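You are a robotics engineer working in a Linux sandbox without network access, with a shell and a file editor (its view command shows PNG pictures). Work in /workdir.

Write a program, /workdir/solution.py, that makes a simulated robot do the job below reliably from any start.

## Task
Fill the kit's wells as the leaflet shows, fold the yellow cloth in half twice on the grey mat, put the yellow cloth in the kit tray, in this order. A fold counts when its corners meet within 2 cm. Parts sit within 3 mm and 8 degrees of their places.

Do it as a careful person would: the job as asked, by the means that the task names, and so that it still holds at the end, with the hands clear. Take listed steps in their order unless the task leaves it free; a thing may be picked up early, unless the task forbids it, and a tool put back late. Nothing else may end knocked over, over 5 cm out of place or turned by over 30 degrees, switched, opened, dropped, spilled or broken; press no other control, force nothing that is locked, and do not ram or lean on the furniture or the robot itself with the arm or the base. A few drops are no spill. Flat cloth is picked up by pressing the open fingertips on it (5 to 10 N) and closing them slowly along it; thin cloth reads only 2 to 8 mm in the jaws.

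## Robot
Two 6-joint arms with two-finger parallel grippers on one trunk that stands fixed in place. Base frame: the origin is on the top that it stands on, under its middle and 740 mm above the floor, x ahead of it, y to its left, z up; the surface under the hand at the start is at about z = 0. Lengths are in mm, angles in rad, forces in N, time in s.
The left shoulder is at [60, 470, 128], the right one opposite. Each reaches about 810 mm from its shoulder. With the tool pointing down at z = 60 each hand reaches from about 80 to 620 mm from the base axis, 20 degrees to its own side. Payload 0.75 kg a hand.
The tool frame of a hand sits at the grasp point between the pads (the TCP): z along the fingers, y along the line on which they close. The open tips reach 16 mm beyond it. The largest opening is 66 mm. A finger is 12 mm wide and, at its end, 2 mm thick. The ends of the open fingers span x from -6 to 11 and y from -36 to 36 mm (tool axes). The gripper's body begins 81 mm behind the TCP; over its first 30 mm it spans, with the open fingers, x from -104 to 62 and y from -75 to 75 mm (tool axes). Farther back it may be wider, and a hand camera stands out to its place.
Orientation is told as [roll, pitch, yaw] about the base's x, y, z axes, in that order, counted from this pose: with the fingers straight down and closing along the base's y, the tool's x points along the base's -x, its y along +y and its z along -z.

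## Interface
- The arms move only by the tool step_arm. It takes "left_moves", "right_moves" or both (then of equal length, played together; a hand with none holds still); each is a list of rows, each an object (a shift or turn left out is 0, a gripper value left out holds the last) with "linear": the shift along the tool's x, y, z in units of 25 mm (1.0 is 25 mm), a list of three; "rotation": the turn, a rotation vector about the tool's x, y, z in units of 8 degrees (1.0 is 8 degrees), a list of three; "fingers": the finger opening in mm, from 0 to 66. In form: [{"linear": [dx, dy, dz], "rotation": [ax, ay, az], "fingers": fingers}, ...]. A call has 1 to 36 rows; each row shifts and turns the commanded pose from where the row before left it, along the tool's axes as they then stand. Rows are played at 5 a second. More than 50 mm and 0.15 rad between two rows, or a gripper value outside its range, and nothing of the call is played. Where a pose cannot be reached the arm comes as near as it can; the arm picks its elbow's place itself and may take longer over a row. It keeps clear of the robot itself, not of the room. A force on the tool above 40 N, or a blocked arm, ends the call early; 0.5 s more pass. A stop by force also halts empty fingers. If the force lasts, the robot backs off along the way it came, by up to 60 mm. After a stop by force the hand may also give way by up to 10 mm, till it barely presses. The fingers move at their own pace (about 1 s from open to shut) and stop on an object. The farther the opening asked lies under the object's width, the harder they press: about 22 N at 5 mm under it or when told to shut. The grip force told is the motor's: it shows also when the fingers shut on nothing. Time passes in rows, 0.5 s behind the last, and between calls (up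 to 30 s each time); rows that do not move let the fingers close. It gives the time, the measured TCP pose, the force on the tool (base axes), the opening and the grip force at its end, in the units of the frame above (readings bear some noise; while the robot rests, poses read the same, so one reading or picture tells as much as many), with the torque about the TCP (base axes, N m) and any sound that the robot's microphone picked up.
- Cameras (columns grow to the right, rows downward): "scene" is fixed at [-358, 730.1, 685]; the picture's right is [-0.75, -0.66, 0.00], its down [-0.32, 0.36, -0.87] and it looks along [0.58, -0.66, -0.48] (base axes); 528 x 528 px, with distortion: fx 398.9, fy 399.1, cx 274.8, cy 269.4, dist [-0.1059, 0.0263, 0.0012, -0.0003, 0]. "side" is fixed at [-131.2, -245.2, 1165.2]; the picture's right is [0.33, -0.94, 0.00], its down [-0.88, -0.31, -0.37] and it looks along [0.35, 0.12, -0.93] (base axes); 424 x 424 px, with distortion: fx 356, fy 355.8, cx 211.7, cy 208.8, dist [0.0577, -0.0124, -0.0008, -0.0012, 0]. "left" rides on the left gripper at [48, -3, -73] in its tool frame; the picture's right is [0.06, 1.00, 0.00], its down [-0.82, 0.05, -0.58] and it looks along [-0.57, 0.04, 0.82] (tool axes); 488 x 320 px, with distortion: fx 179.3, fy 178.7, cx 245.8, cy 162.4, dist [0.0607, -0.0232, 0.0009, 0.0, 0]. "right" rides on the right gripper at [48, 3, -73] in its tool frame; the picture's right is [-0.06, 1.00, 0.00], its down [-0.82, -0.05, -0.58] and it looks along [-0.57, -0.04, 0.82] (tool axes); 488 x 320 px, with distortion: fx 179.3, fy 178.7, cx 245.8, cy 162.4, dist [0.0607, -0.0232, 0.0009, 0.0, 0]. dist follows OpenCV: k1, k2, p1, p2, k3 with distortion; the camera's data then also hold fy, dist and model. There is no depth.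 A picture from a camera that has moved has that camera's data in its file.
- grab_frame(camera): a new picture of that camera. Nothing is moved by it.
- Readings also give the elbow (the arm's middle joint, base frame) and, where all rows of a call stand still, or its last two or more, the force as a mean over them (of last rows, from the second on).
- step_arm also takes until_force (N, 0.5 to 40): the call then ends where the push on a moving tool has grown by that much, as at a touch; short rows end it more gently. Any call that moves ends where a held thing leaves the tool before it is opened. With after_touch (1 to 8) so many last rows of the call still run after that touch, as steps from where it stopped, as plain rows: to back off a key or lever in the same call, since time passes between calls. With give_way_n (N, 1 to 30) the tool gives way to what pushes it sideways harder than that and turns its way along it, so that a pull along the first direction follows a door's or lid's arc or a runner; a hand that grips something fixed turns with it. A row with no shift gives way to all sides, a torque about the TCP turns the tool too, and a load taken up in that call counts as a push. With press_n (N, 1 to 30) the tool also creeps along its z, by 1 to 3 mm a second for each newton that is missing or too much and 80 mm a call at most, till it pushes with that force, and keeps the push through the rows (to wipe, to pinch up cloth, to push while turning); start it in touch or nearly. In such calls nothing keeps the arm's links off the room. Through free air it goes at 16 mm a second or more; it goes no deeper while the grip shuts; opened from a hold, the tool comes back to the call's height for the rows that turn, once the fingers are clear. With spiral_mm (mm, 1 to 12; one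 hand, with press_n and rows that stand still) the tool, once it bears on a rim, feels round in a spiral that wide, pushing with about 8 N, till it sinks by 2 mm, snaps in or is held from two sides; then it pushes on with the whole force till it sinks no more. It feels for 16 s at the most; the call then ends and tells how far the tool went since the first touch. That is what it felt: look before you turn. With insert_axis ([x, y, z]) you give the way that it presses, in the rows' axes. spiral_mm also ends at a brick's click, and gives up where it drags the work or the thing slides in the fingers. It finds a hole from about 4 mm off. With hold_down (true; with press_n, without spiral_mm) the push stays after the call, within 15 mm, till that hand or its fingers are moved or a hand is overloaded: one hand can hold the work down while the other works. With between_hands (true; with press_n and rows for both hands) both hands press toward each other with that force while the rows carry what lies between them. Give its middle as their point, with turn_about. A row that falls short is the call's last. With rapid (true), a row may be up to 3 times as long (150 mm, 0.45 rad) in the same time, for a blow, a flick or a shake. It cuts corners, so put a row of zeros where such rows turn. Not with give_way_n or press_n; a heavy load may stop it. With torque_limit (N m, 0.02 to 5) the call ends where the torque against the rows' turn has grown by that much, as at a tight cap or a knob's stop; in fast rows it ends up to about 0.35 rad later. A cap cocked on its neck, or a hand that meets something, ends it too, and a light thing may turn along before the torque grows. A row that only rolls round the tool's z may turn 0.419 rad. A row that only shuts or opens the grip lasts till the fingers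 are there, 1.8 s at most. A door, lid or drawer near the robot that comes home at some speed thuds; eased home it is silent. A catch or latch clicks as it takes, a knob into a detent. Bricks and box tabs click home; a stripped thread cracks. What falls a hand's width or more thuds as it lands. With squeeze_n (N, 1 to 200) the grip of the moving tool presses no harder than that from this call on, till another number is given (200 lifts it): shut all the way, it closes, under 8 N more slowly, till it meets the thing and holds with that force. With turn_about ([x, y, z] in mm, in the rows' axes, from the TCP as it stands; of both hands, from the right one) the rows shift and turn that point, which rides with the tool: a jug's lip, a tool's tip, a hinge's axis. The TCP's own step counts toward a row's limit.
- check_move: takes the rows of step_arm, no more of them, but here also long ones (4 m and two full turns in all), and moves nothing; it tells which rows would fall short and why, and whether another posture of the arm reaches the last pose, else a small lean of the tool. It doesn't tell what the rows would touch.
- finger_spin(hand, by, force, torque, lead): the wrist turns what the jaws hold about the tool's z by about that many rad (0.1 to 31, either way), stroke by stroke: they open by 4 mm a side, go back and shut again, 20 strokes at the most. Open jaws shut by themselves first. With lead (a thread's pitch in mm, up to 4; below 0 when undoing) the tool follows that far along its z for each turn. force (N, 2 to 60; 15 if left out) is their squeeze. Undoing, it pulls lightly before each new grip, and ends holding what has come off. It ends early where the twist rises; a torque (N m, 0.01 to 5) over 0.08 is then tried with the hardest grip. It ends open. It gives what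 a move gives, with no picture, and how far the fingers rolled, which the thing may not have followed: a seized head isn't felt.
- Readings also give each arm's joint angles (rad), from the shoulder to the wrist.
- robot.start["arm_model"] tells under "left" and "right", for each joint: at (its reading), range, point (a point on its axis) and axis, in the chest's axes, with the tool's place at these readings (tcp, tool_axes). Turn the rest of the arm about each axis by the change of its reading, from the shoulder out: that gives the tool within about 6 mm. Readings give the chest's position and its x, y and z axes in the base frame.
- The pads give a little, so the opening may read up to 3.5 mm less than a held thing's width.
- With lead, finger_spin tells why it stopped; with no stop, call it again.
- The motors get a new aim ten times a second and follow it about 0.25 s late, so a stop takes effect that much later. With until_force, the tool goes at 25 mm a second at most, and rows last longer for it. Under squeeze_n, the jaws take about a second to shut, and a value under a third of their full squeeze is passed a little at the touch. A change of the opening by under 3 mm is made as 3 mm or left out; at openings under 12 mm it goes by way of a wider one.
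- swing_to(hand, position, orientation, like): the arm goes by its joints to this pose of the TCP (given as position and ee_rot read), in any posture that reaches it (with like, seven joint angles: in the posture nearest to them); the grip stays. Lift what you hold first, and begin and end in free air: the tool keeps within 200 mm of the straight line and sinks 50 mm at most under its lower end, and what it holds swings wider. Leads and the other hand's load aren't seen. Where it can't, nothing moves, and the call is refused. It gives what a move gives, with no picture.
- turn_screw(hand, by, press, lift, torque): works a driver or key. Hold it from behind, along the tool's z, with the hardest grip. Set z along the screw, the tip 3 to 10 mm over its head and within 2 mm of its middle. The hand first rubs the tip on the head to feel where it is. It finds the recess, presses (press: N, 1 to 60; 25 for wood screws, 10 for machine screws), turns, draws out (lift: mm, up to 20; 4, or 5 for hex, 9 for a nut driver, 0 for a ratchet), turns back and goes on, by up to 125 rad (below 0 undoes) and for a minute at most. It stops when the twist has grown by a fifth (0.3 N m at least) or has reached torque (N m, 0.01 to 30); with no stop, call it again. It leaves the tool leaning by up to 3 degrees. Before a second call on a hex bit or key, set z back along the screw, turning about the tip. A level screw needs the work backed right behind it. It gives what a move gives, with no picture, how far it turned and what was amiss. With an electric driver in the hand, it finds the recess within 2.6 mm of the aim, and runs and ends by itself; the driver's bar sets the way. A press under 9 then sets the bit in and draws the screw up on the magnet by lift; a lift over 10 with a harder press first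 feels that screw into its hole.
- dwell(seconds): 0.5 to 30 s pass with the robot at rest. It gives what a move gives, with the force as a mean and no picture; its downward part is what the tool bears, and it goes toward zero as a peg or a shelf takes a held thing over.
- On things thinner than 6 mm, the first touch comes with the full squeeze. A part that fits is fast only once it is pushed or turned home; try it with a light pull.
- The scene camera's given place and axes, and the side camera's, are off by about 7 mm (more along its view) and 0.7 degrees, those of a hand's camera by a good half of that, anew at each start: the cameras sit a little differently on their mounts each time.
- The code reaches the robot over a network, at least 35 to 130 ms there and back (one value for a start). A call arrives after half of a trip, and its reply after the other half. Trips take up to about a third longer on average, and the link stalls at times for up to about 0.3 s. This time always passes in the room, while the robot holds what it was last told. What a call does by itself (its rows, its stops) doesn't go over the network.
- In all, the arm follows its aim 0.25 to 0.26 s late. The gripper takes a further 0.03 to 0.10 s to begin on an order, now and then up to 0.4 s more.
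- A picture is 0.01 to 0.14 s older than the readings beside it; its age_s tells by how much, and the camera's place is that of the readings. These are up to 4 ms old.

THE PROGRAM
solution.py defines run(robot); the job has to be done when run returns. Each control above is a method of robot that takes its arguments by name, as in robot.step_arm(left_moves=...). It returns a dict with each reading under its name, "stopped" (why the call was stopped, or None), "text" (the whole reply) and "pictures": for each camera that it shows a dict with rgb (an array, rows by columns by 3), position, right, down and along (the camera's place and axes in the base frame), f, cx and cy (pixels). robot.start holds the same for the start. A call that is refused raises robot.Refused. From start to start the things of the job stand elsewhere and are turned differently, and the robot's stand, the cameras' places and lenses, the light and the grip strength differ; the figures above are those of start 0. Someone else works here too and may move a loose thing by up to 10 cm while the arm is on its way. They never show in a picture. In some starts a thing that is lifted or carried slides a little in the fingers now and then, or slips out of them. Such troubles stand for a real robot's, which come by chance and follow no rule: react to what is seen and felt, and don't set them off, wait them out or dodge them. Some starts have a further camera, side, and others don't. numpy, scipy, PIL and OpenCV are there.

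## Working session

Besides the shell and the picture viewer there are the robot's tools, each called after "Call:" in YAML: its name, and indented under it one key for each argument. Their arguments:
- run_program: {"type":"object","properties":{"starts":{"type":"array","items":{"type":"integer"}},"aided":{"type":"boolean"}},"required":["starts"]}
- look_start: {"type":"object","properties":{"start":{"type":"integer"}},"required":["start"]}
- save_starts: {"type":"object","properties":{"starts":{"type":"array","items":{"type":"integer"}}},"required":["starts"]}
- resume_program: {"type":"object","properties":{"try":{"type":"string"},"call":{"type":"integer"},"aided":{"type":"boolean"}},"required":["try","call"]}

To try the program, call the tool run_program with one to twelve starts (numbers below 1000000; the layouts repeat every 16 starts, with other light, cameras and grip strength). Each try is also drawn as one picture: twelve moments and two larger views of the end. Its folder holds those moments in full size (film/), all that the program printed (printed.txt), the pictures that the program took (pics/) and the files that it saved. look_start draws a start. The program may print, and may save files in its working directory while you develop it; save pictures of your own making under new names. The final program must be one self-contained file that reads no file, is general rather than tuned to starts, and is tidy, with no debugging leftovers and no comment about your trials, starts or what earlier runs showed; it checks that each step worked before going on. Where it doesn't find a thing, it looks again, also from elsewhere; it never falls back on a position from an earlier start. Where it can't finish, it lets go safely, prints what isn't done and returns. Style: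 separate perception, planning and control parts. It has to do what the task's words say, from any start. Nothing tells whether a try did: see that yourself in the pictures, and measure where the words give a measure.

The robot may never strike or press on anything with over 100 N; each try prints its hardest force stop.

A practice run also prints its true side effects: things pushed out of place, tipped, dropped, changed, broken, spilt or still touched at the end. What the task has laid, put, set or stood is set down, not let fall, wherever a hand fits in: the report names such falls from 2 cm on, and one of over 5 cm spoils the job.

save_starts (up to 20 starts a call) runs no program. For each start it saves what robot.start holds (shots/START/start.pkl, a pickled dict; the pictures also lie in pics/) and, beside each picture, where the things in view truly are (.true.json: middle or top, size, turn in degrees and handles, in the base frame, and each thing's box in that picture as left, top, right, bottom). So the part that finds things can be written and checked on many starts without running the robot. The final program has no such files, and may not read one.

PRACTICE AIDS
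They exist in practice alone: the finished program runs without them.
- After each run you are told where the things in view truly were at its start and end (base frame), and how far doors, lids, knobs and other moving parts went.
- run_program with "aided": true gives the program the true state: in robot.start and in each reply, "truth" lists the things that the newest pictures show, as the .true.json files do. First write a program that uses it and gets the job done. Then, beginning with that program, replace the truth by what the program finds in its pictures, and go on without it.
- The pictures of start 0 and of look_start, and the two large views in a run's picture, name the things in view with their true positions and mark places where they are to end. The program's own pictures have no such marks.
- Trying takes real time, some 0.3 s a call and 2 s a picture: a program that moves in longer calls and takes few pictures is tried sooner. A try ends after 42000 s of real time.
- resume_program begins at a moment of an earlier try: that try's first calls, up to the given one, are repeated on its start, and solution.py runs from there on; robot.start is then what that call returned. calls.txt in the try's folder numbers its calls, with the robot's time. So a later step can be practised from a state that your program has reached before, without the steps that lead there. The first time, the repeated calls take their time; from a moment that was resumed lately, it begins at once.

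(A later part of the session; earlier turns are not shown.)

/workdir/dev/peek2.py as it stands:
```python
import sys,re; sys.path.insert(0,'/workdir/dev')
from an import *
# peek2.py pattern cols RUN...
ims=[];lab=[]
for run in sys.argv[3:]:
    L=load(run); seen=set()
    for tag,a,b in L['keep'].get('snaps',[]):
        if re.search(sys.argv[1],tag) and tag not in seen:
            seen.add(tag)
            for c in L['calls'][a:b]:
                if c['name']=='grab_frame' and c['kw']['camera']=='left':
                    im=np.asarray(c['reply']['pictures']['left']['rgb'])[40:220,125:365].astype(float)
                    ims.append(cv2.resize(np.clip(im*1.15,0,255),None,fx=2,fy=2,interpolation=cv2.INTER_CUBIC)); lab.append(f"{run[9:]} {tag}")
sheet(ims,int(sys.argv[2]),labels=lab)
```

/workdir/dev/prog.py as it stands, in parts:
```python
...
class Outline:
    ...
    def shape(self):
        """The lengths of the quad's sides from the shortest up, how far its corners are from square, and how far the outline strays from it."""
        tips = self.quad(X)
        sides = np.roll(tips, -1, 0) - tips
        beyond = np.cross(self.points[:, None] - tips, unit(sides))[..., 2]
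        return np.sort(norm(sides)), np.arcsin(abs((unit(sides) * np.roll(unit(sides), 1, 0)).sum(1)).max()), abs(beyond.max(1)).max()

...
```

```bash
cd /workdir && for s in $(seq 129 139); do echo "== $s"; grep -E "ARCH|RESULT|tent|second fold (pinch|hang|land)|HINDERED|STOP|Trace|time up" runs/038_start$s/log.txt | cut -c1-250; done
```

```text
== 129
[0 0s] ARCH {'right': 22, 'left': 10}
[258 374s] RESULT first fold pairs [2, 2, 296, 297, 297, 299] C [[-134, 148, 3], [-130, -148, 5], [-129, -149, 4], [-134, 149, 1]] 10.0 | seen 49 [147, 148, 295, 298] 1.0 4.8 ok
[272 405s] tent [[-120, -84, 3], [126, -83, 6], [128, -84, 4], [-123, -85, 1]] [[1, -57, 49], [2, 57, 12]] [61.9, 4.2]
[277 409s] tent down [[-121, -83, 3], [126, -82, 6], [128, -83, 4], [-122, -84, 1]] [[0, -60, 9], [3, 58, 13]] [61.9, 4.2]
[280 421s] second fold pinch [[-116, -85, 3], [114, -88, 5], [115, -89, 4], [-118, -85, 1]] [[-1, -58, 11], [2, 58, 16]] [5.2, 4.2]
[283 425s] second fold hang [[-251, -75, 42], [-228, -79, 33], [-235, -83, 32], [-241, -77, 30]] [[-229, -51, 156], [-189, 56, 154]] [4.9, 3.8]
[288 433s] second fold land [[-113, -91, 5], [-95, -99, 1], [-106, -98, 1], [-114, -93, 2]] [[0, -56, 9], [1, 56, 8]] [4.2, 4.2]
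[299 447s] RESULT second fold pairs [4, 10, 10, 11, 19, 20] C [[-117, -91, 5], [-100, -99, 1], [-110, -98, 1], [-118, -92, 1]] 20.0 | seen 25 [146, 151, 151, 155] 2.2 6.2 ok
[320 481s] STOP stopped in row 12 (right hand): the arm was blocked (upper arm on something outside); the commanded pose is now the measured one
[329 487s] RESULT stow pairs [3, 8, 10, 10, 10, 10] C [[-135, -60, 11], [-140, -67, 5], [-143, -65, 6], [-144, -58, 8]] 22.0 | seen 24 [144, 146, 150, 151] 3.3 3.2 ok
== 130
[0 0s] ARCH {'right': 12, 'left': 7}
[267 366s] RESULT first fold pairs [2, 4, 297, 297, 298, 298] C [[-133, 148, 1], [-130, -149, 7], [-130, -149, 5], [-129, 148, 1]] 11.0 | seen 49 [147, 149, 292, 300] 1.8 3.4 ok
[285 396s] tent [[-124, -87, 2], [125, -84, 7], [126, -87, 5], [-126, -87, 1]] [[-3, -58, 45], [0, 56, 7]] [61.8, 3.4]
[290 400s] tent down [[-121, -88, 2], [126, -82, 7], [126, -86, 6], [-124, -88, 1]] [[0, -58, 7], [0, 56, 8]] [61.8, 3.4]
[293 415s] second fold pinch [[-94, -103, 2], [97, -99, 7], [96, -104, 6], [-95, -103, 1]] [[2, -61, 7], [0, 57, 10]] [4.0, 3.4]
[296 418s] second fold hang [[-246, -82, 54], [-202, -78, 48], [-226, -89, 51], [-236, -84, 48]] [[-227, -52, 153], [-188, 57, 156]] [4.0, 3.4]
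[301 424s] second fold land [[-96, -102, 3], [-83, -105, 1], [-88, -108, 1], [-95, -103, 1]] [[-1, -58, 8], [0, 56, 13]] [3.8, 3.4]
[312 438s] RESULT second fold pairs [2, 6, 10, 11, 16, 16] C [[-104, -101, 3], [-88, -104, 1], [-94, -106, 1], [-104, -102, 1]] 19.0 | seen 25 [149, 152, 152, 155] 1.6 6.7 ok
[338 472s] RESULT stow pairs [2, 8, 10, 42, 44, 51] C [[-98, -80, 5], [-133, -56, 5], [-135, -55, 6], [-138, -48, 8]] 26.0 | seen 26 [141, 147, 169, 171] 10.1 19.4 not
== 131
[0 0s] ARCH {'right': 32, 'left': 10}
[52 71s] STOP stopped in row 5 (right hand): the held thing left the tool; the commanded pose is now the measured one
[52 71s] HINDERED air blower the part has slipped or met something 0.0
[341 458s] RESULT first fold pairs [20, 46, 264, 283, 296, 316] C [[-132, 135, 5], [-102, -146, 9], [-65, -173, 9], [-131, 116, 2]] 32.0 | seen 48 [144, 148, 296, 302] 2.6 19.4 not
[363 497s] time up
== 132
[0 0s] ARCH {'right': 22, 'left': 7}
[203 265s] STOP stopped in row 4 (left hand): the held thing left the tool; the commanded pose is now the measured one
[219 292s] RESULT first fold pairs [5, 5, 296, 297, 298, 299] C [[-136, 142, 3], [-115, -155, 10], [-117, -154, 5], [-131, 144, 2]] 11.0 | seen 49 [146, 148, 297, 300] 1.5 3.2 ok
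[233 316s] tent [[-121, -83, 4], [120, -82, 10], [120, -85, 6], [-124, -81, 2]] [[-2, -55, 45], [2, 61, 13]] [61.6, 3.2]
[238 319s] tent down [[-121, -83, 4], [120, -82, 10], [120, -85, 6], [-124, -81, 2]] [[0, -57, 8], [2, 61, 13]] [61.6, 3.2]
[241 332s] second fold pinch [[-102, -92, 3], [113, -85, 10], [114, -87, 6], [-114, -86, 2]] [[1, -56, 11], [1, 61, 16]] [4.6, 3.2]
[244 336s] second fold hang [[-258, -79, 55], [-222, -80, 38], [-237, -80, 35], [-243, -76, 34]] [[-228, -50, 157], [-187, 59, 152]] [4.5, 3.0]
[249 343s] second fold land [[-102, -100, 10], [-87, -82, 1], [-103, -98, 1], [-112, -96, 5]] [[-1, -56, 10], [0, 57, 8]] [3.8, 3.2]
[260 357s] RESULT second fold pairs [8, 9, 10, 23, 25, 29] C [[-104, -99, 9], [-87, -82, 1], [-104, -97, 1], [-112, -95, 4]] 20.0 | seen 25 [148, 151, 151, 156] 2.0 5.4 ok
[288 393s] RESULT stow pairs [2, 9, 10, 35, 35, 41] C [[-111, -76, 9], [-141, -59, 5], [-141, -59, 7], [-143, -52, 11]] 25.0 | seen 25 [142, 142, 162, 167] 8.3 14.8 not
== 133
[0 0s] ARCH {'right': 12, 'left': 10}
[118 163s] STOP stopped in row 5 (right hand): the held thing left the tool; the commanded pose is now the measured one
[118 163s] HINDERED putty jar the part has slipped or met something 0.0
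[224 334s] STOP stopped in row 6 (left hand): the held thing left the tool; the commanded pose is now the measured one
[303 467s] RESULT first fold pairs [5, 8, 291, 295, 296, 300] C [[-127, 115, 5], [-70, -174, 7], [-64, -178, 4], [-128, 111, 2]] 20.0 | seen 48 [143, 151, 295, 301] 2.7 5.6 ok
[318 497s] tent [[-126, -81, 5], [117, -85, 8], [123, -84, 5], [-124, -85, 2]] [[1, -55, 51], [-1, 56, 15]] [61.9, 3.7]
[322 500s] tent down [[-126, -81, 5], [117, -85, 8], [122, -83, 5], [-124, -85, 2]] [[0, -57, 9], [-2, 56, 16]] [61.9, 3.7]
[325 513s] second fold pinch [[-102, -93, 3], [93, -92, 7], [111, -88, 6], [-118, -87, 2]] [[0, -59, 8], [-3, 57, 16]] [4.8, 3.7]
[328 518s] second fold hang [[-260, -70, 55], [-225, -75, 46], [-237, -66, 28], [-246, -64, 34]] [[-226, -52, 153], [-188, 55, 163]] [4.4, 3.4]
[333 525s] second fold land [[-100, -93, 16], [-72, -71, 1], [-117, -82, 1], [-117, -84, 5]] [[0, -55, 9], [-1, 59, 7]] [4.4, 3.4]
[344 540s] RESULT second fold pairs [6, 20, 24, 40, 47, 48] C [[-104, -91, 17], [-72, -71, 1], [-118, -81, 1], [-118, -84, 6]] 29.0 | seen 25 [145, 148, 151, 161] 3.2 10.4 ok
[371 576s] RESULT stow pairs [6, 20, 20, 44, 63, 63] C [[-104, -69, 5], [-139, -42, 5], [-151, -27, 5], [-151, -28, 11]] 31.0 | seen 27 [142, 146, 156, 184] 15.1 16.0 not
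== 134
[0 0s] ARCH {'right': 32, 'left': 7}
[270 387s] HINDERED a hand has missed the cloth
[306 454s] RESULT first fold pairs [3, 4, 294, 297, 297, 300] C [[-131, 150, 3], [-132, -146, 3], [-129, -150, 3], [-131, 147, 1]] 10.0 | seen 49 [147, 149, 294, 300] 1.3 3.0 ok
[322 484s] tent [[-119, -84, 3], [117, -89, 4], [122, -89, 2], [-118, -87, 2]] [[0, -59, 46], [2, 56, 26]] [62.0, 5.0]
[325 486s] tent down [[-119, -84, 3], [117, -89, 4], [121, -88, 2], [-118, -87, 2]] [[0, -57, 8], [2, 56, 26]] [62.0, 5.0]
[328 500s] second fold pinch [[-105, -90, 4], [92, -95, 4], [96, -97, 3], [-103, -92, 3]] [[-2, -58, 5], [2, 57, 28]] [4.7, 5.0]
[331 504s] second fold hang [[-274, -80, 64], [-228, -89, 54], [-255, -89, 54], [-272, -80, 59]] [[-228, -50, 154], [-188, 56, 152]] [4.7, 4.7]
[335 510s] second fold land [[-98, -98, 6], [-72, -82, 1], [-94, -104, 1], [-95, -102, 4]] [[1, -57, 10], [0, 57, 10]] [4.0, 3.1]
[346 524s] RESULT second fold pairs [4, 5, 8, 31, 31, 32] C [[-100, -100, 5], [-73, -84, 1], [-96, -105, 1], [-97, -104, 4]] 16.0 | seen 25 [146, 151, 151, 151] 2.1 3.1 ok
[371 556s] RESULT stow pairs [2, 5, 6, 7, 9, 9] C [[-142, -56, 11], [-136, -60, 5], [-142, -59, 5], [-143, -56, 9]] 18.0 | seen 24 [146, 146, 150, 150] 2.1 2.3 ok
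== 135
[0 0s] ARCH {'right': 22, 'left': 10}
[171 240s] HINDERED a hand has missed the cloth
[267 400s] RESULT first fold pairs [7, 8, 293, 294, 295, 296] C [[-134, 147, 4], [-122, -148, 12], [-121, -149, 4], [-128, 145, 2]] 12.0 | seen 49 [147, 147, 297, 298] 0.9 3.3 ok
[281 429s] tent [[-123, -84, 4], [124, -83, 12], [126, -82, 4], [-121, -81, 2]] [[1, -58, 49], [1, 58, 14]] [61.6, 5.0]
[284 431s] tent down [[-123, -84, 4], [123, -82, 12], [126, -82, 4], [-122, -80, 2]] [[0, -58, 9], [1, 58, 14]] [61.6, 5.0]
[287 435s] second fold pinch [[-119, -85, 4], [110, -89, 12], [112, -89, 4], [-116, -82, 2]] [[-1, -59, 8], [1, 58, 15]] [4.3, 5.0]
[290 439s] second fold hang [[-262, -69, 44], [-221, -79, 34], [-237, -75, 31], [-257, -63, 38]] [[-227, -51, 153], [-188, 57, 155]] [4.1, 4.7]
[294 444s] second fold land [[-115, -90, 10], [-100, -90, 1], [-110, -91, 4], [-111, -88, 8]] [[0, -57, 9], [0, 57, 10]] [4.1, 4.7]
[305 458s] RESULT second fold pairs [4, 6, 8, 11, 15, 18] C [[-115, -89, 10], [-100, -91, 1], [-110, -91, 4], [-113, -87, 8]] 20.0 | seen 25 [149, 149, 150, 151] 2.2 2.9 ok
[333 494s] RESULT stow pairs [5, 6, 6, 7, 11, 11] C [[-141, -60, 15], [-138, -62, 5], [-143, -60, 8], [-142, -56, 13]] 16.0 | seen 24 [145, 146, 150, 151] 2.7 2.4 ok
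== 136
[0 0s] ARCH {'right': 12, 'left': 7}
[274 370s] STOP stopped in row 4 (left hand): the held thing left the tool; the commanded pose is now the measured one
[290 400s] RESULT first fold pairs [2, 3, 296, 296, 298, 299] C [[-135, 147, 3], [-129, -148, 6], [-129, -151, 5], [-134, 147, 1]] 8.0 | seen 48 [146, 148, 293, 300] 1.5 3.7 ok
[308 432s] tent [[-128, -83, 3], [126, -81, 6], [130, -84, 5], [-129, -85, 1]] [[0, -57, 47], [1, 56, 12]] [62.0, 5.5]
[311 433s] tent down [[-128, -83, 3], [126, -81, 6], [130, -84, 5], [-128, -84, 1]] [[-1, -57, 7], [1, 56, 12]] [62.0, 5.5]
[314 448s] second fold pinch [[-106, -97, 3], [92, -97, 5], [109, -97, 5], [-115, -92, 1]] [[-3, -57, 6], [1, 56, 12]] [4.5, 5.5]
[317 452s] second fold hang [[-259, -89, 60], [-207, -83, 53], [-226, -84, 34], [-252, -84, 40]] [[-225, -50, 155], [-186, 56, 151]] [4.5, 5.0]
[322 459s] second fold land [[-101, -95, 9], [-80, -78, 1], [-119, -87, 1], [-117, -90, 4]] [[0, -57, 9], [-1, 56, 12]] [4.0, 5.0]
[333 473s] RESULT second fold pairs [5, 18, 20, 29, 40, 40] C [[-105, -95, 8], [-83, -78, 1], [-121, -87, 1], [-121, -89, 5]] 34.0 | seen 25 [143, 149, 150, 166] 4.9 8.9 ok
[361 508s] RESULT stow pairs [4, 16, 17, 38, 53, 54] C [[-112, -65, 5], [-143, -43, 5], [-153, -31, 7], [-153, -31, 11]] 29.0 | seen 26 [140, 148, 164, 177] 11.5 15.1 not
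== 137
[0 0s] ARCH {'right': 32, 'left': 10}
[209 297s] RESULT first fold pairs [6, 9, 293, 294, 298, 299] C [[-135, 137, 4], [-112, -155, 10], [-107, -159, 4], [-130, 139, 1]] 15.0 | seen 49 [147, 148, 295, 299] 1.0 4.4 ok
[224 328s] tent [[-119, -84, 4], [116, -79, 10], [119, -81, 5], [-120, -81, 1]] [[0, -58, 50], [-1, 57, 31]] [61.8, 4.3]
[227 330s] tent down [[-118, -83, 4], [115, -78, 11], [118, -80, 6], [-120, -81, 1]] [[-1, -58, 10], [-1, 57, 32]] [61.8, 4.3]
[230 340s] second fold pinch [[-106, -89, 4], [98, -83, 11], [111, -81, 5], [-119, -80, 1]] [[-2, -58, 9], [-1, 57, 34]] [6.2, 4.3]
[233 344s] second fold hang [[-246, -70, 54], [-206, -67, 52], [-226, -61, 33], [-238, -58, 35]] [[-227, -50, 155], [-189, 53, 163]] [3.8, 4.3]
[238 351s] second fold land [[-95, -99, 1], [-64, -54, 3], [-113, -82, 1], [-115, -86, 3]] [[1, -57, 10], [0, 55, 12]] [3.8, 4.3]
[249 366s] RESULT second fold pairs [5, 23, 24, 54, 57, 60] C [[-96, -99, 1], [-65, -54, 2], [-114, -82, 1], [-116, -86, 3]] 28.0 | seen 26 [146, 150, 154, 164] 4.2 13.7 ok
[276 401s] RESULT stow pairs [6, 7, 9, 38, 42, 43] C [[-113, -75, 7], [-140, -49, 5], [-141, -43, 6], [-143, -44, 12]] 24.0 | seen 26 [138, 144, 167, 172] 10.5 22.1 not
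== 138
[0 0s] ARCH {'right': 22, 'left': 7}
[294 411s] RESULT first fold pairs [3, 5, 293, 293, 297, 297] C [[-132, 151, 3], [-130, -143, 7], [-131, -147, 4], [-129, 150, 1]] 12.0 | seen 49 [148, 149, 296, 300] 1.7 4.0 ok
[310 441s] tent [[-117, -83, 3], [119, -81, 6], [124, -84, 5], [-118, -83, 1]] [[0, -60, 44], [4, 59, 21]] [61.9, 4.5]
[314 444s] tent down [[-117, -83, 3], [119, -81, 6], [124, -84, 5], [-118, -83, 1]] [[1, -58, 7], [4, 60, 21]] [61.9, 4.5]
[317 452s] second fold pinch [[-114, -83, 3], [112, -83, 6], [117, -85, 5], [-116, -83, 1]] [[2, -57, 7], [4, 60, 23]] [5.6, 4.5]
[320 456s] second fold hang [[-244, -63, 40], [-228, -67, 33], [-233, -68, 29], [-239, -62, 30]] [[-228, -50, 153], [-185, 57, 162]] [5.2, 4.3]
[325 462s] second fold land [[-115, -88, 6], [-107, -81, 1], [-117, -87, 2], [-118, -88, 4]] [[1, -56, 10], [2, 56, 8]] [6.5, 4.7]
[336 476s] RESULT second fold pairs [3, 3, 5, 12, 12, 12] C [[-116, -89, 6], [-108, -81, 1], [-118, -88, 1], [-118, -88, 4]] 16.0 | seen 25 [147, 151, 152, 153] 2.4 3.0 ok
[357 510s] STOP stopped in row 11 (right hand): the arm was blocked (upper arm on something outside); the commanded pose is now the measured one
[366 516s] RESULT stow pairs [4, 4, 6, 14, 16, 16] C [[-95, -75, 10], [-107, -69, 5], [-110, -71, 6], [-110, -70, 10]] 24.0 | seen 24 [144, 146, 150, 152] 4.1 6.9 ok
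== 139
[0 0s] ARCH {'right': 12, 'left': 10}
[223 328s] RESULT first fold pairs [10, 13, 286, 292, 296, 302] C [[-117, -158, 9], [-115, -148, 1], [-128, 144, 3], [-135, 138, 4]] 12.0 | seen 49 [146, 148, 295, 301] 2.5 4.0 ok
[240 356s] tent [[121, -86, 8], [112, -86, 1], [-124, -87, 3], [-117, -91, 5]] [[-1, -57, 51], [1, 57, 12]] [62.0, 3.2]
[245 359s] tent down [[120, -86, 8], [112, -86, 1], [-124, -87, 3], [-117, -91, 5]] [[0, -57, 9], [1, 58, 12]] [62.0, 3.2]
[248 364s] second fold pinch [[117, -87, 9], [110, -86, 1], [-114, -91, 3], [-107, -96, 6]] [[1, -58, 10], [1, 58, 13]] [4.8, 3.2]
[251 368s] second fold hang [[-211, -72, 35], [-231, -63, 36], [-246, -59, 28], [-255, -70, 46]] [[-225, -48, 154], [-188, 55, 160]] [4.0, 3.0]
[256 375s] second fold land [[-101, -90, 1], [-110, -85, 4], [-114, -95, 6], [-98, -102, 8]] [[0, -55, 10], [0, 55, 11]] [4.0, 3.0]
[267 390s] RESULT second fold pairs [11, 11, 14, 16, 17, 21] C [[-103, -90, 1], [-112, -85, 4], [-118, -94, 7], [-103, -102, 8]] 21.0 | seen 26 [144, 153, 159, 159] 4.7 10.3 ok
[294 426s] RESULT stow pairs [6, 13, 15, 27, 28, 30] C [[-141, -49, 5], [-138, -43, 16], [-142, -45, 19], [-116, -59, 13]] 38.0 | seen 24 [143, 143, 154, 157] 5.1 6.6 ok
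```

```bash
cd /workdir && python3 dev/peek2.py 'tent|pinch' 3 038_start129 038_start135 038_start138 038_start130 && cp /tmp/s.png /tmp/s1.png && python3 dev/peek2.py 'tent|pinch' 3 038_start132 038_start133 038_start136 038_start137 && cp /tmp/s.png /tmp/s2.png
```

```text
(no output)
```

View /tmp/s1.png

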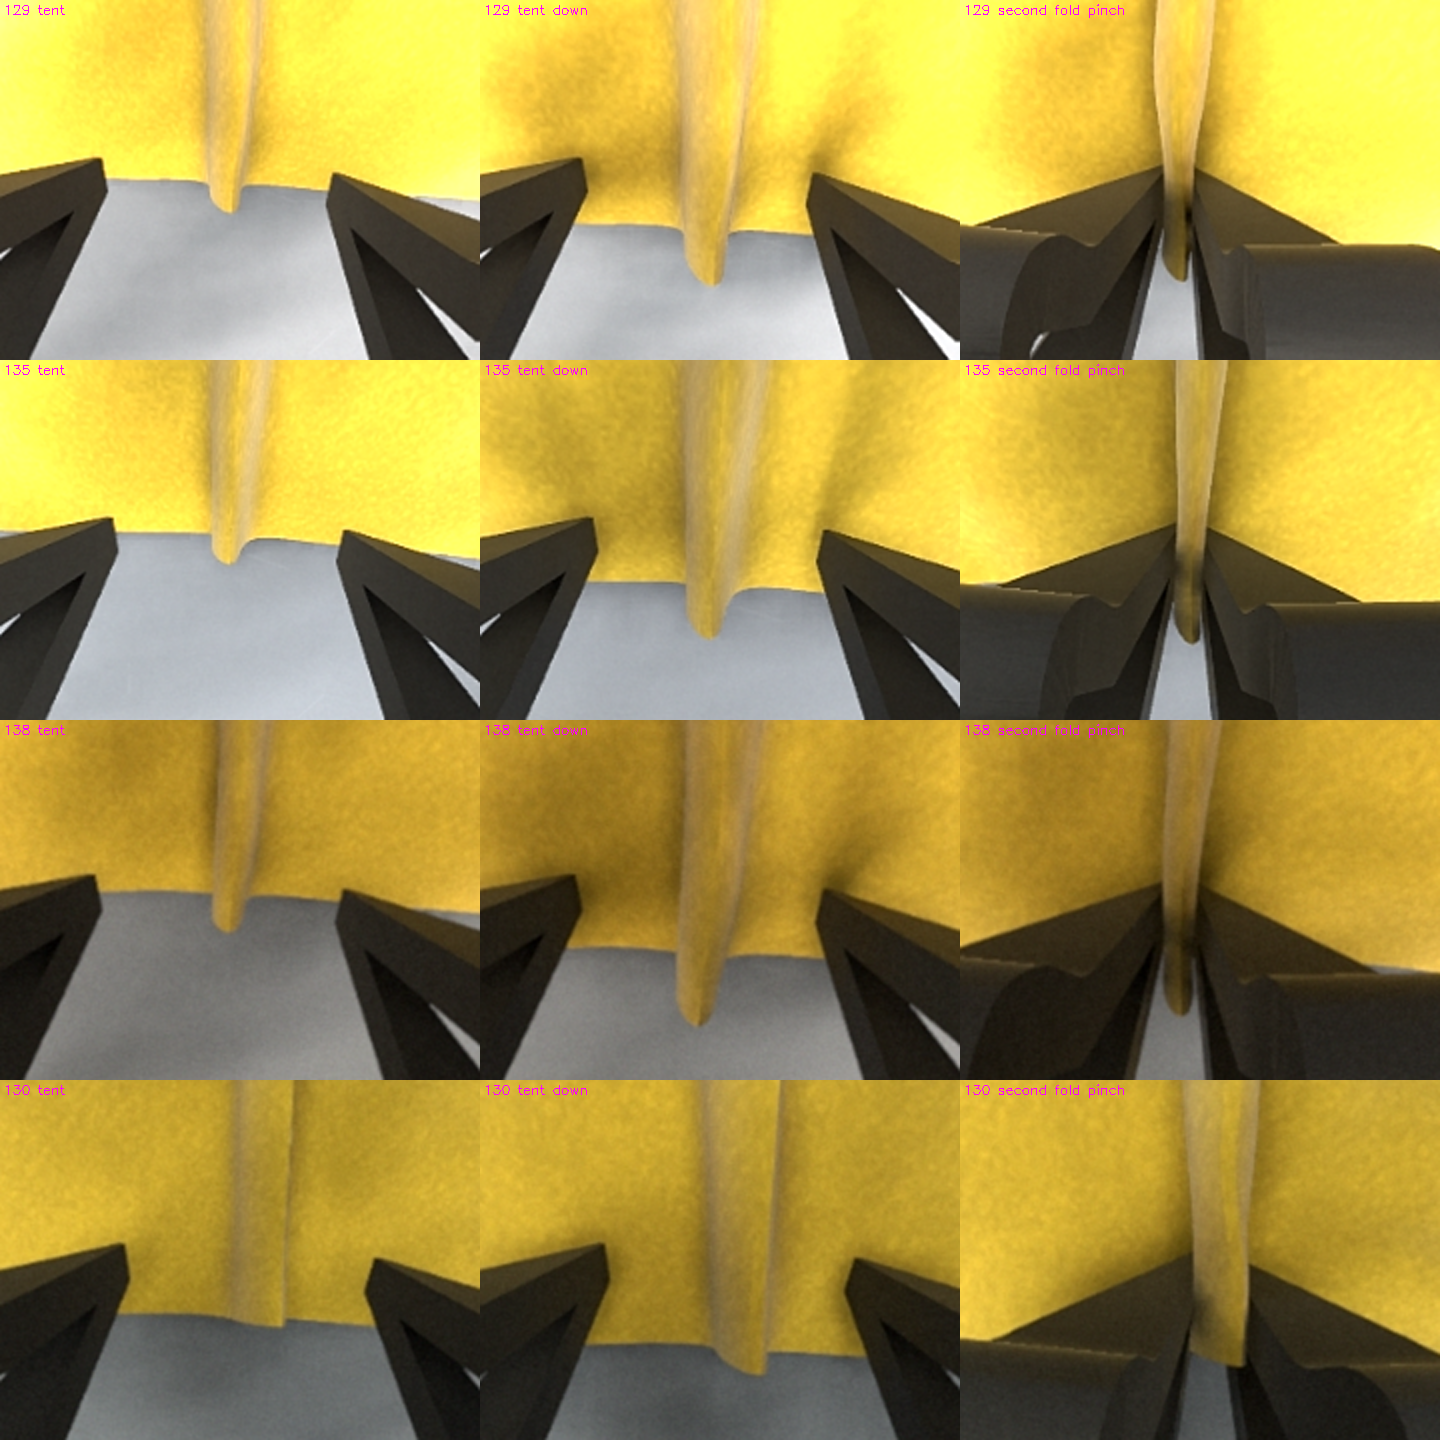

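View /tmp/s2.png

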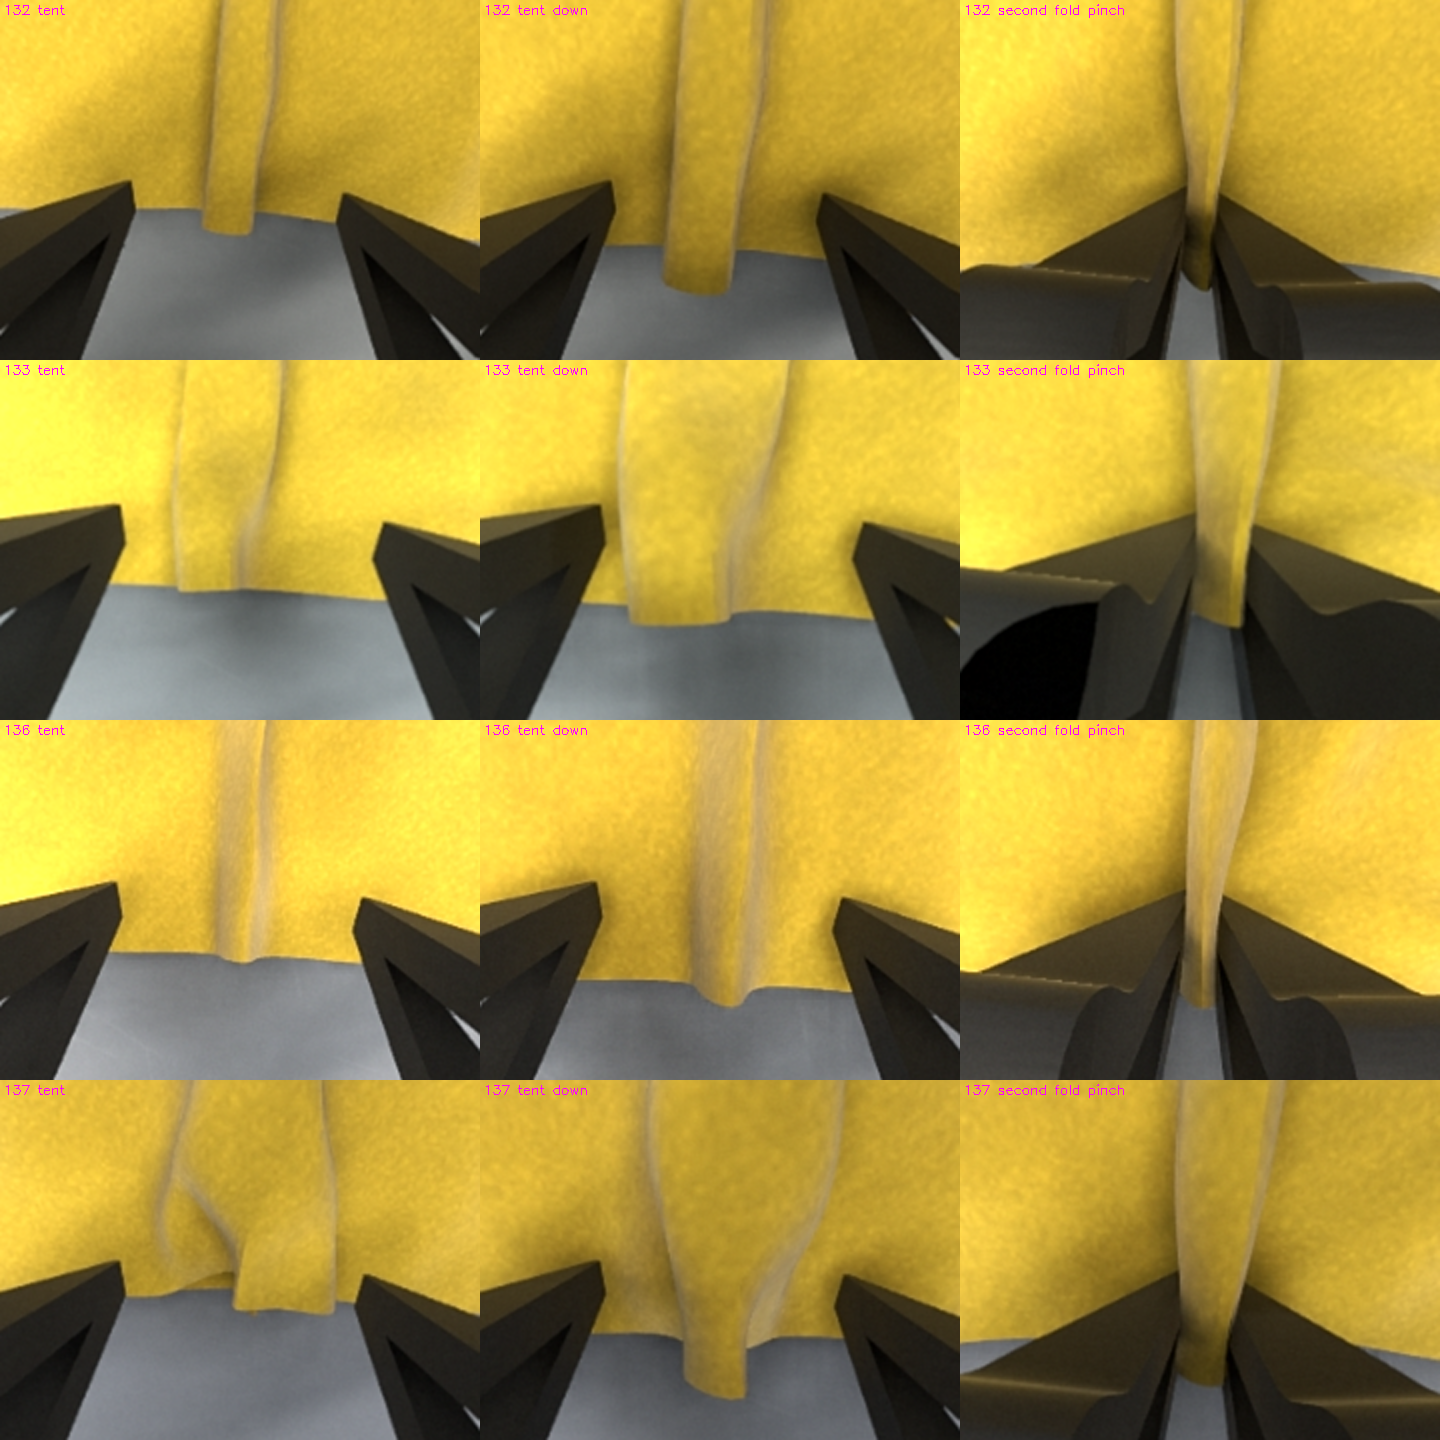

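```bash
cd /workdir && for s in $(seq 129 139); do echo "== $s"; awk '/MOVE second fold/{f=1} f' runs/038_start$s/log.txt | grep -E "MOVE|touch|pinched" | cut -c1-220; done; cat dev/an.py | head -60; cat dev/post.py
```

```text
== 129
[258 374s] MOVE second fold -82 {'left': (array([156.6, 151.7,   0.1]), array([   0.,    0., -100.]), array([   0.,    0., -100.])), 'right': (array([249.6,  83.5,   2.4]), array([-38.,  28., -88.]), array([-28.,  22., -
[267 393s] touch r [ 3.3 -1.   1.5]
[269 402s] pinched r 11N gap 4.2
[278 421s] pinched l 0N gap 5.2 r -2N gap 4.2
[301 448s] MOVE stow -15 {'right': (array([167.1,  47.1,   5.5]), array([   0.,    0., -100.]), array([   0.,    0., -100.]))}
[311 462s] touch r [ 0.8 -1.7  6. ]
[312 464s] pinched r 2N gap 3.1
== 130
[267 366s] MOVE second fold -96 {'right': (array([250.1,  81.7,   0.7]), array([-10.,   7., -99.]), array([-19.,  15., -97.])), 'left': (array([156.7, 150.9,   1.9]), array([ 29., -21., -93.]), array([ 19., -15., -97.]))
[280 388s] touch r [ 1.3 -0.6  2.1]
[282 394s] pinched r 11N gap 3.4
[291 415s] pinched r -1N gap 3.4 l 0N gap 4.0
[314 439s] MOVE stow -16 {'right': (array([163.1,  42.2,   5.5]), array([   0.,    0., -100.]), array([   0.,    0., -100.]))}
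[322 451s] touch r [ 0.4 -1.   1. ]
[323 453s] pinched r 0N gap 5.4
== 131
== 132
[219 292s] MOVE second fold -90 {'left': (array([159.3, 143.4,   0.7]), array([ 10.,  -7., -99.]), array([   0.,    0., -100.])), 'right': (array([254.4,  77.9,   1.3]), array([-20.,  14., -97.]), array([-28.,  22., -93.
[228 309s] touch r [ 0.8 -0.1  2.9]
[230 314s] pinched r 6N gap 3.2
[239 332s] pinched l 0N gap 4.6 r -1N gap 3.2
[262 358s] MOVE stow -15 {'right': (array([169.2,  44.3,   5.5]), array([   0.,    0., -100.]), array([   0.,    0., -100.]))}
[272 372s] touch r [-1.7 -2.2  6.6]
[273 374s] pinched r 1N gap 5.8
== 133
[303 467s] MOVE second fold -97 {'right': (array([269.2,  60.5,   0.7]), array([-11.,   5., -99.]), array([   0.,    0., -100.])), 'left': (array([165.1, 109. ,   1.9]), array([ 32., -15., -93.]), array([ 28., -22., -93.
[313 486s] touch r [ 1.2 -3.   7.1]
[315 495s] pinched r 5N gap 3.7
[323 513s] pinched r 0N gap 3.7 l 0N gap 4.8
[346 541s] MOVE stow -17 {'right': (array([174. ,  43.5,   5.5]), array([   0.,    0., -100.]), array([   0.,    0., -100.]))}
[355 555s] touch r [ 1.2 -2.   8. ]
[356 557s] pinched r 0N gap 2.0
== 134
[306 454s] MOVE second fold -84 {'left': (array([160.5, 162.5,   0.1]), array([   0.,    0., -100.]), array([   0.,    0., -100.])), 'right': (array([253.2,  92.7,   2.4]), array([-38.,  28., -88.]), array([-28.,  22., -
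[317 473s] touch r [1.2 0.  2.2]
[319 482s] pinched r 6N gap 6.8
[326 500s] pinched l 2N gap 4.7 r -1N gap 5.0
[348 525s] MOVE stow -17 {'right': (array([163.5,  37.8,   5.5]), array([   0.,    0., -100.]), array([   0.,    0., -100.]))}
[356 537s] touch r [-1.3  0.6  2. ]
[357 539s] pinched r 0N gap 4.7
== 135
[267 400s] MOVE second fold -89 {'left': (array([159.7, 146.7,   0.1]), array([   0.,    0., -100.]), array([   0.,    0., -100.])), 'right': (array([254.5,  81.7,   1.9]), array([-30.,  20., -93.]), array([-28.,  22., -
[276 418s] touch r [ 0.2 -0.6  1.5]
[278 427s] pinched r 9N gap 5.0
[285 435s] pinched l 2N gap 4.3 r -2N gap 5.0
[307 460s] MOVE stow -12 {'right': (array([167.1,  43.8,   5.5]), array([   0.,    0., -100.]), array([   0.,    0., -100.]))}
[317 473s] touch r [ 0.9 -3.2  5.8]
[318 475s] pinched r 0N gap 3.6
== 136
[290 400s] MOVE second fold -105 {'right': (array([248.6,  81.9,   1.3]), array([-19.,  14., -97.]), array([   0.,    0., -100.])), 'left': (array([156. , 150.2,   1.9]), array([ 29., -21., -93.]), array([ 28., -22., -93
[303 421s] touch r [0.4 1.9 2.3]
[305 429s] pinched r 9N gap 5.5
[312 448s] pinched r 0N gap 5.5 l 4N gap 4.5
[335 474s] MOVE stow -15 {'right': (array([169.9,  46.8,   5.5]), array([   0.,    0., -100.]), array([   0.,    0., -100.]))}
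[345 487s] touch r [1.2 0.2 3. ]
[346 489s] pinched r 2N gap 3.8
== 137
[209 297s] MOVE second fold -101 {'right': (array([255.7,  74.8,   1.3]), array([-20.,  13., -97.]), array([   0.,    0., -100.])), 'left': (array([159.5, 138.1,   1.3]), array([ 20., -13., -97.]), array([ 37., -29., -88
[219 316s] touch r [ 3.5 -1.   7.5]
[221 326s] pinched r 2N gap 4.3
[228 340s] pinched r -1N gap 4.3 l 3N gap 6.2
[251 367s] MOVE stow -13 {'right': (array([173.9,  41.8,   5.5]), array([   0.,    0., -100.]), array([   0.,    0., -100.]))}
[261 381s] touch r [-1.4 -0.3  3.7]
[262 383s] pinched r 0N gap 3.2
== 138
[294 411s] MOVE second fold -82 {'left': (array([158.9, 153.5,   0.1]), array([   0.,    0., -100.]), array([   0.,    0., -100.])), 'right': (array([250.7,  82.2,   1.9]), array([-28.,  22., -93.]), array([-28.,  22., -
[305 430s] touch r [2.1 0.5 3.6]
[307 438s] pinched r 4N gap 4.7
[315 452s] pinched l 0N gap 5.6 r -1N gap 4.5
[338 477s] MOVE stow -14 {'right': (array([171.8,  45.3,   5.5]), array([   0.,    0., -100.]), array([   0.,    0., -100.]))}
[348 491s] touch r [-0.1 -0.5  1.5]
[349 493s] pinched r 0N gap 3.4
== 139
[223 328s] MOVE second fold -92 {'left': (array([158.7, 141.6,   0.1]), array([   0.,    0., -100.]), array([   0.,    0., -100.])), 'right': (array([252.9,  75.8,   1.9]), array([-29.,  21., -93.]), array([-37.,  29., -
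[235 349s] touch r [ 0.8 -0.   4.7]
[237 354s] pinched r 4N gap 3.5
[246 364s] pinched l 1N gap 4.8 r -2N gap 3.2
[269 391s] MOVE stow -15 {'right': (array([163.7,  46.5,   5.5]), array([   0.,    0., -100.]), array([   0.,    0., -100.]))}
[279 405s] touch r [ 0.6 -1.3  5.3]
[280 407s] pinched r 1N gap 4.5
import sys,pickle,glob
sys.path.insert(0,'/workdir/dev')
import numpy as np, cv2
from prog import *
import prog as P
np.set_printoptions(precision=1,suppress=True,linewidth=200)
def load(run):
    f=open(glob.glob(f'/workdir/runs/{run}*/log.pkl')[0] if 'start' not in run else f'/workdir/runs/{run}/log.pkl','rb'); L=dict(calls=[])
    while True:
        try: x=pickle.load(f)
        except (EOFError,pickle.UnpicklingError): break
        L.update(x) if 'keep' in x else L['calls'].append(x)
    if 'first' in L.get('keep',{}): L['calls'][0]=L['keep']['first']
    return L
def sheet(ims,cols,path='/tmp/s.png',scale=1,labels=None):
    ims=[np.clip(i,0,255).astype(np.uint8) for i in ims]
    ims=[np.dstack([i]*3) if i.ndim==2 else i for i in ims]
    if scale!=1: ims=[cv2.resize(i,None,fx=scale,fy=scale,interpolation=cv2.INTER_CUBIC if scale>1 else cv2.INTER_AREA) for i in ims]
    h=max(i.shape[0] for i in ims); w=max(i.shape[1] for i in ims); rows=-(-len(ims)//cols)
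    S=np.zeros((rows*h,cols*w,3),np.uint8)
    for k,i in enumerate(ims):
        i=i.copy()
        if labels: cv2.putText(i,str(labels[k]),(3,14),0,0.45,(255,0,255),1)
        S[k//cols*h:k//cols*h+i.shape[0],k%cols*w:k%cols*w+i.shape[1]]=i
    cv2.imwrite(path,S[...,::-1])
def dots(im,px,col=(255,0,0),s=1,r=1):
    for p in np.reshape(px,(-1,2)):
        if abs(p).max()<5000: cv2.circle(im,tuple(int(round(v*16)) for v in ((p+.5)*s-.5)),int(r*16),col,-1,cv2.LINE_AA,4)
def big(v,s): return cv2.resize(np.clip(v.rgb,0,255).astype(np.uint8),None,fx=s,fy=s,interpolation=cv2.INTER_CUBIC)
def grabs(L,cam=None):
    return [(i,c) for i,c in enumerate(L['calls']) if c['name']=='grab_frame' and (cam is None or c['kw']['camera']==cam)]
def rebuild(L,upto=None):
    """driver + hand views from a log"""
    class R: start=L['calls'][0]['reply']
    d=Driver(R()); views=[]; mounts={'left':[],'right':[]}
    for i,c in enumerate(L['calls'][:upto]):
        if c['name']=='grab_frame':
            cam=c['kw']['camera']; v=View(c['reply']['pictures'][cam]); v.index=i; v.truth=c['truth']
            if cam in d.hands:
                h=d.hands[cam]; v.hand=cam; v.gap=h.gap; mounts[cam].append(h.read.inverse()*v.read_pose); views.append(v)
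        elif 'left_position' in c['reply']: d.take(c['reply'])
    for n,a in d.arms.items():
        if mounts[n]: a.mount=Pose(np.mean([m.p for m in mounts[n]],0),Rotation.from_matrix([m.R for m in mounts[n]]).mean().as_matrix())
    for v in views: a=d.arms[v.hand]; v.joints=a.read_joints(v.read_pose*a.mount.inverse())
    return d,views
def calibrated(run):
    """log, scene, all hand views with calibrated poses"""
    L=load(run); d,views=rebuild(L); arms=L['keep']['arms']
    for v in views:
        a=arms[v.hand]; v.joints=a.read_joints(v.read_pose*a.mount.inverse()); v.pose=a.true_pose(v.joints)*a.true_mount(); v.hide_fingers(a.true_mount())
    return L,L['keep']['scene'],views
import sys; sys.path.insert(0,'/workdir/dev')
from orth import *
# post.py index cols half cell runs...: the index-th look of each run, contrast stretched
def one(run,k,half,cell):
    L,sc,vs=calibrated(run); off=L['keep']['off']; tag,a,b=L['keep']['looks'][k]
    t=L['calls'][b-1]['truth']['yellow cloth']; C=off(np.array(t['own_corners'])); mid=(C.min(0)+C.max(0))/4+off(np.array(t['centre']))/2
    im=top([v for v in vs if a<=v.index<b],mid,half,cell).astype(float); y=(im[...,0]+im[...,1])/2-im[...,2]>50
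    lo,hi=np.percentile(im[y][:,1],[1,99.5]); g=np.clip((im[...,1]-lo)/(hi-lo),0,1)*215+40
    im=np.where(y[...,None],g[...,None]*[1,1,.6],im*.35).astype(np.uint8).copy()
    for j,c in enumerate(C):
        p=((mid+half-c)[[1,0]]/cell).astype(int); cv2.circle(im,tuple(p),3,(255,0,0),1); cv2.putText(im,f'{j}:{c[2]:.0f}',tuple(p+[5,5]),0,0.36,(255,40,40),1)
    return im,f"{run[9:]}/{k} {t['lies_open']} t{t['top_z']:.0f}"
if __name__=='__main__':
    r=[one(x.split('/')[0],int(x.split('/')[1]) if '/' in x else int(sys.argv[1]),float(sys.argv[3]),float(sys.argv[4])) for x in sys.argv[5:]]
    sheet([x[0] for x in r],int(sys.argv[2]),labels=[x[1] for x in r])
```

```bash
cd /workdir && python3 dev/post.py -2 5 120 0.8 $(for s in 129 130 132 133 134 135 136 137 138 139; do echo 038_start$s; done) && cp /tmp/s.png /tmp/s1.png && python3 dev/post.py -1 5 120 0.8 $(for s in 129 130 132 133 134 135 136 137 138 139; do echo 038_start$s; done) && cp /tmp/s.png /tmp/s2.png && python3 dev/post.py -3 5 190 1.25 $(for s in 129 130 132 133 134 135 136 137 138 139; do echo 038_start$s; done) && cp /tmp/s.png /tmp/s3.png && python3 -c "
import cv2,numpy as np
a=[cv2.imread(f'/tmp/s{i}.png') for i in (3,1,2)]; w=max(x.shape[1] for x in a)
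cv2.imwrite('/tmp/s.png',np.vstack([np.pad(x,((0,0),(0,w-x.shape[1]),(0,0))) for x in a]))"
```

```text
(no output)
```

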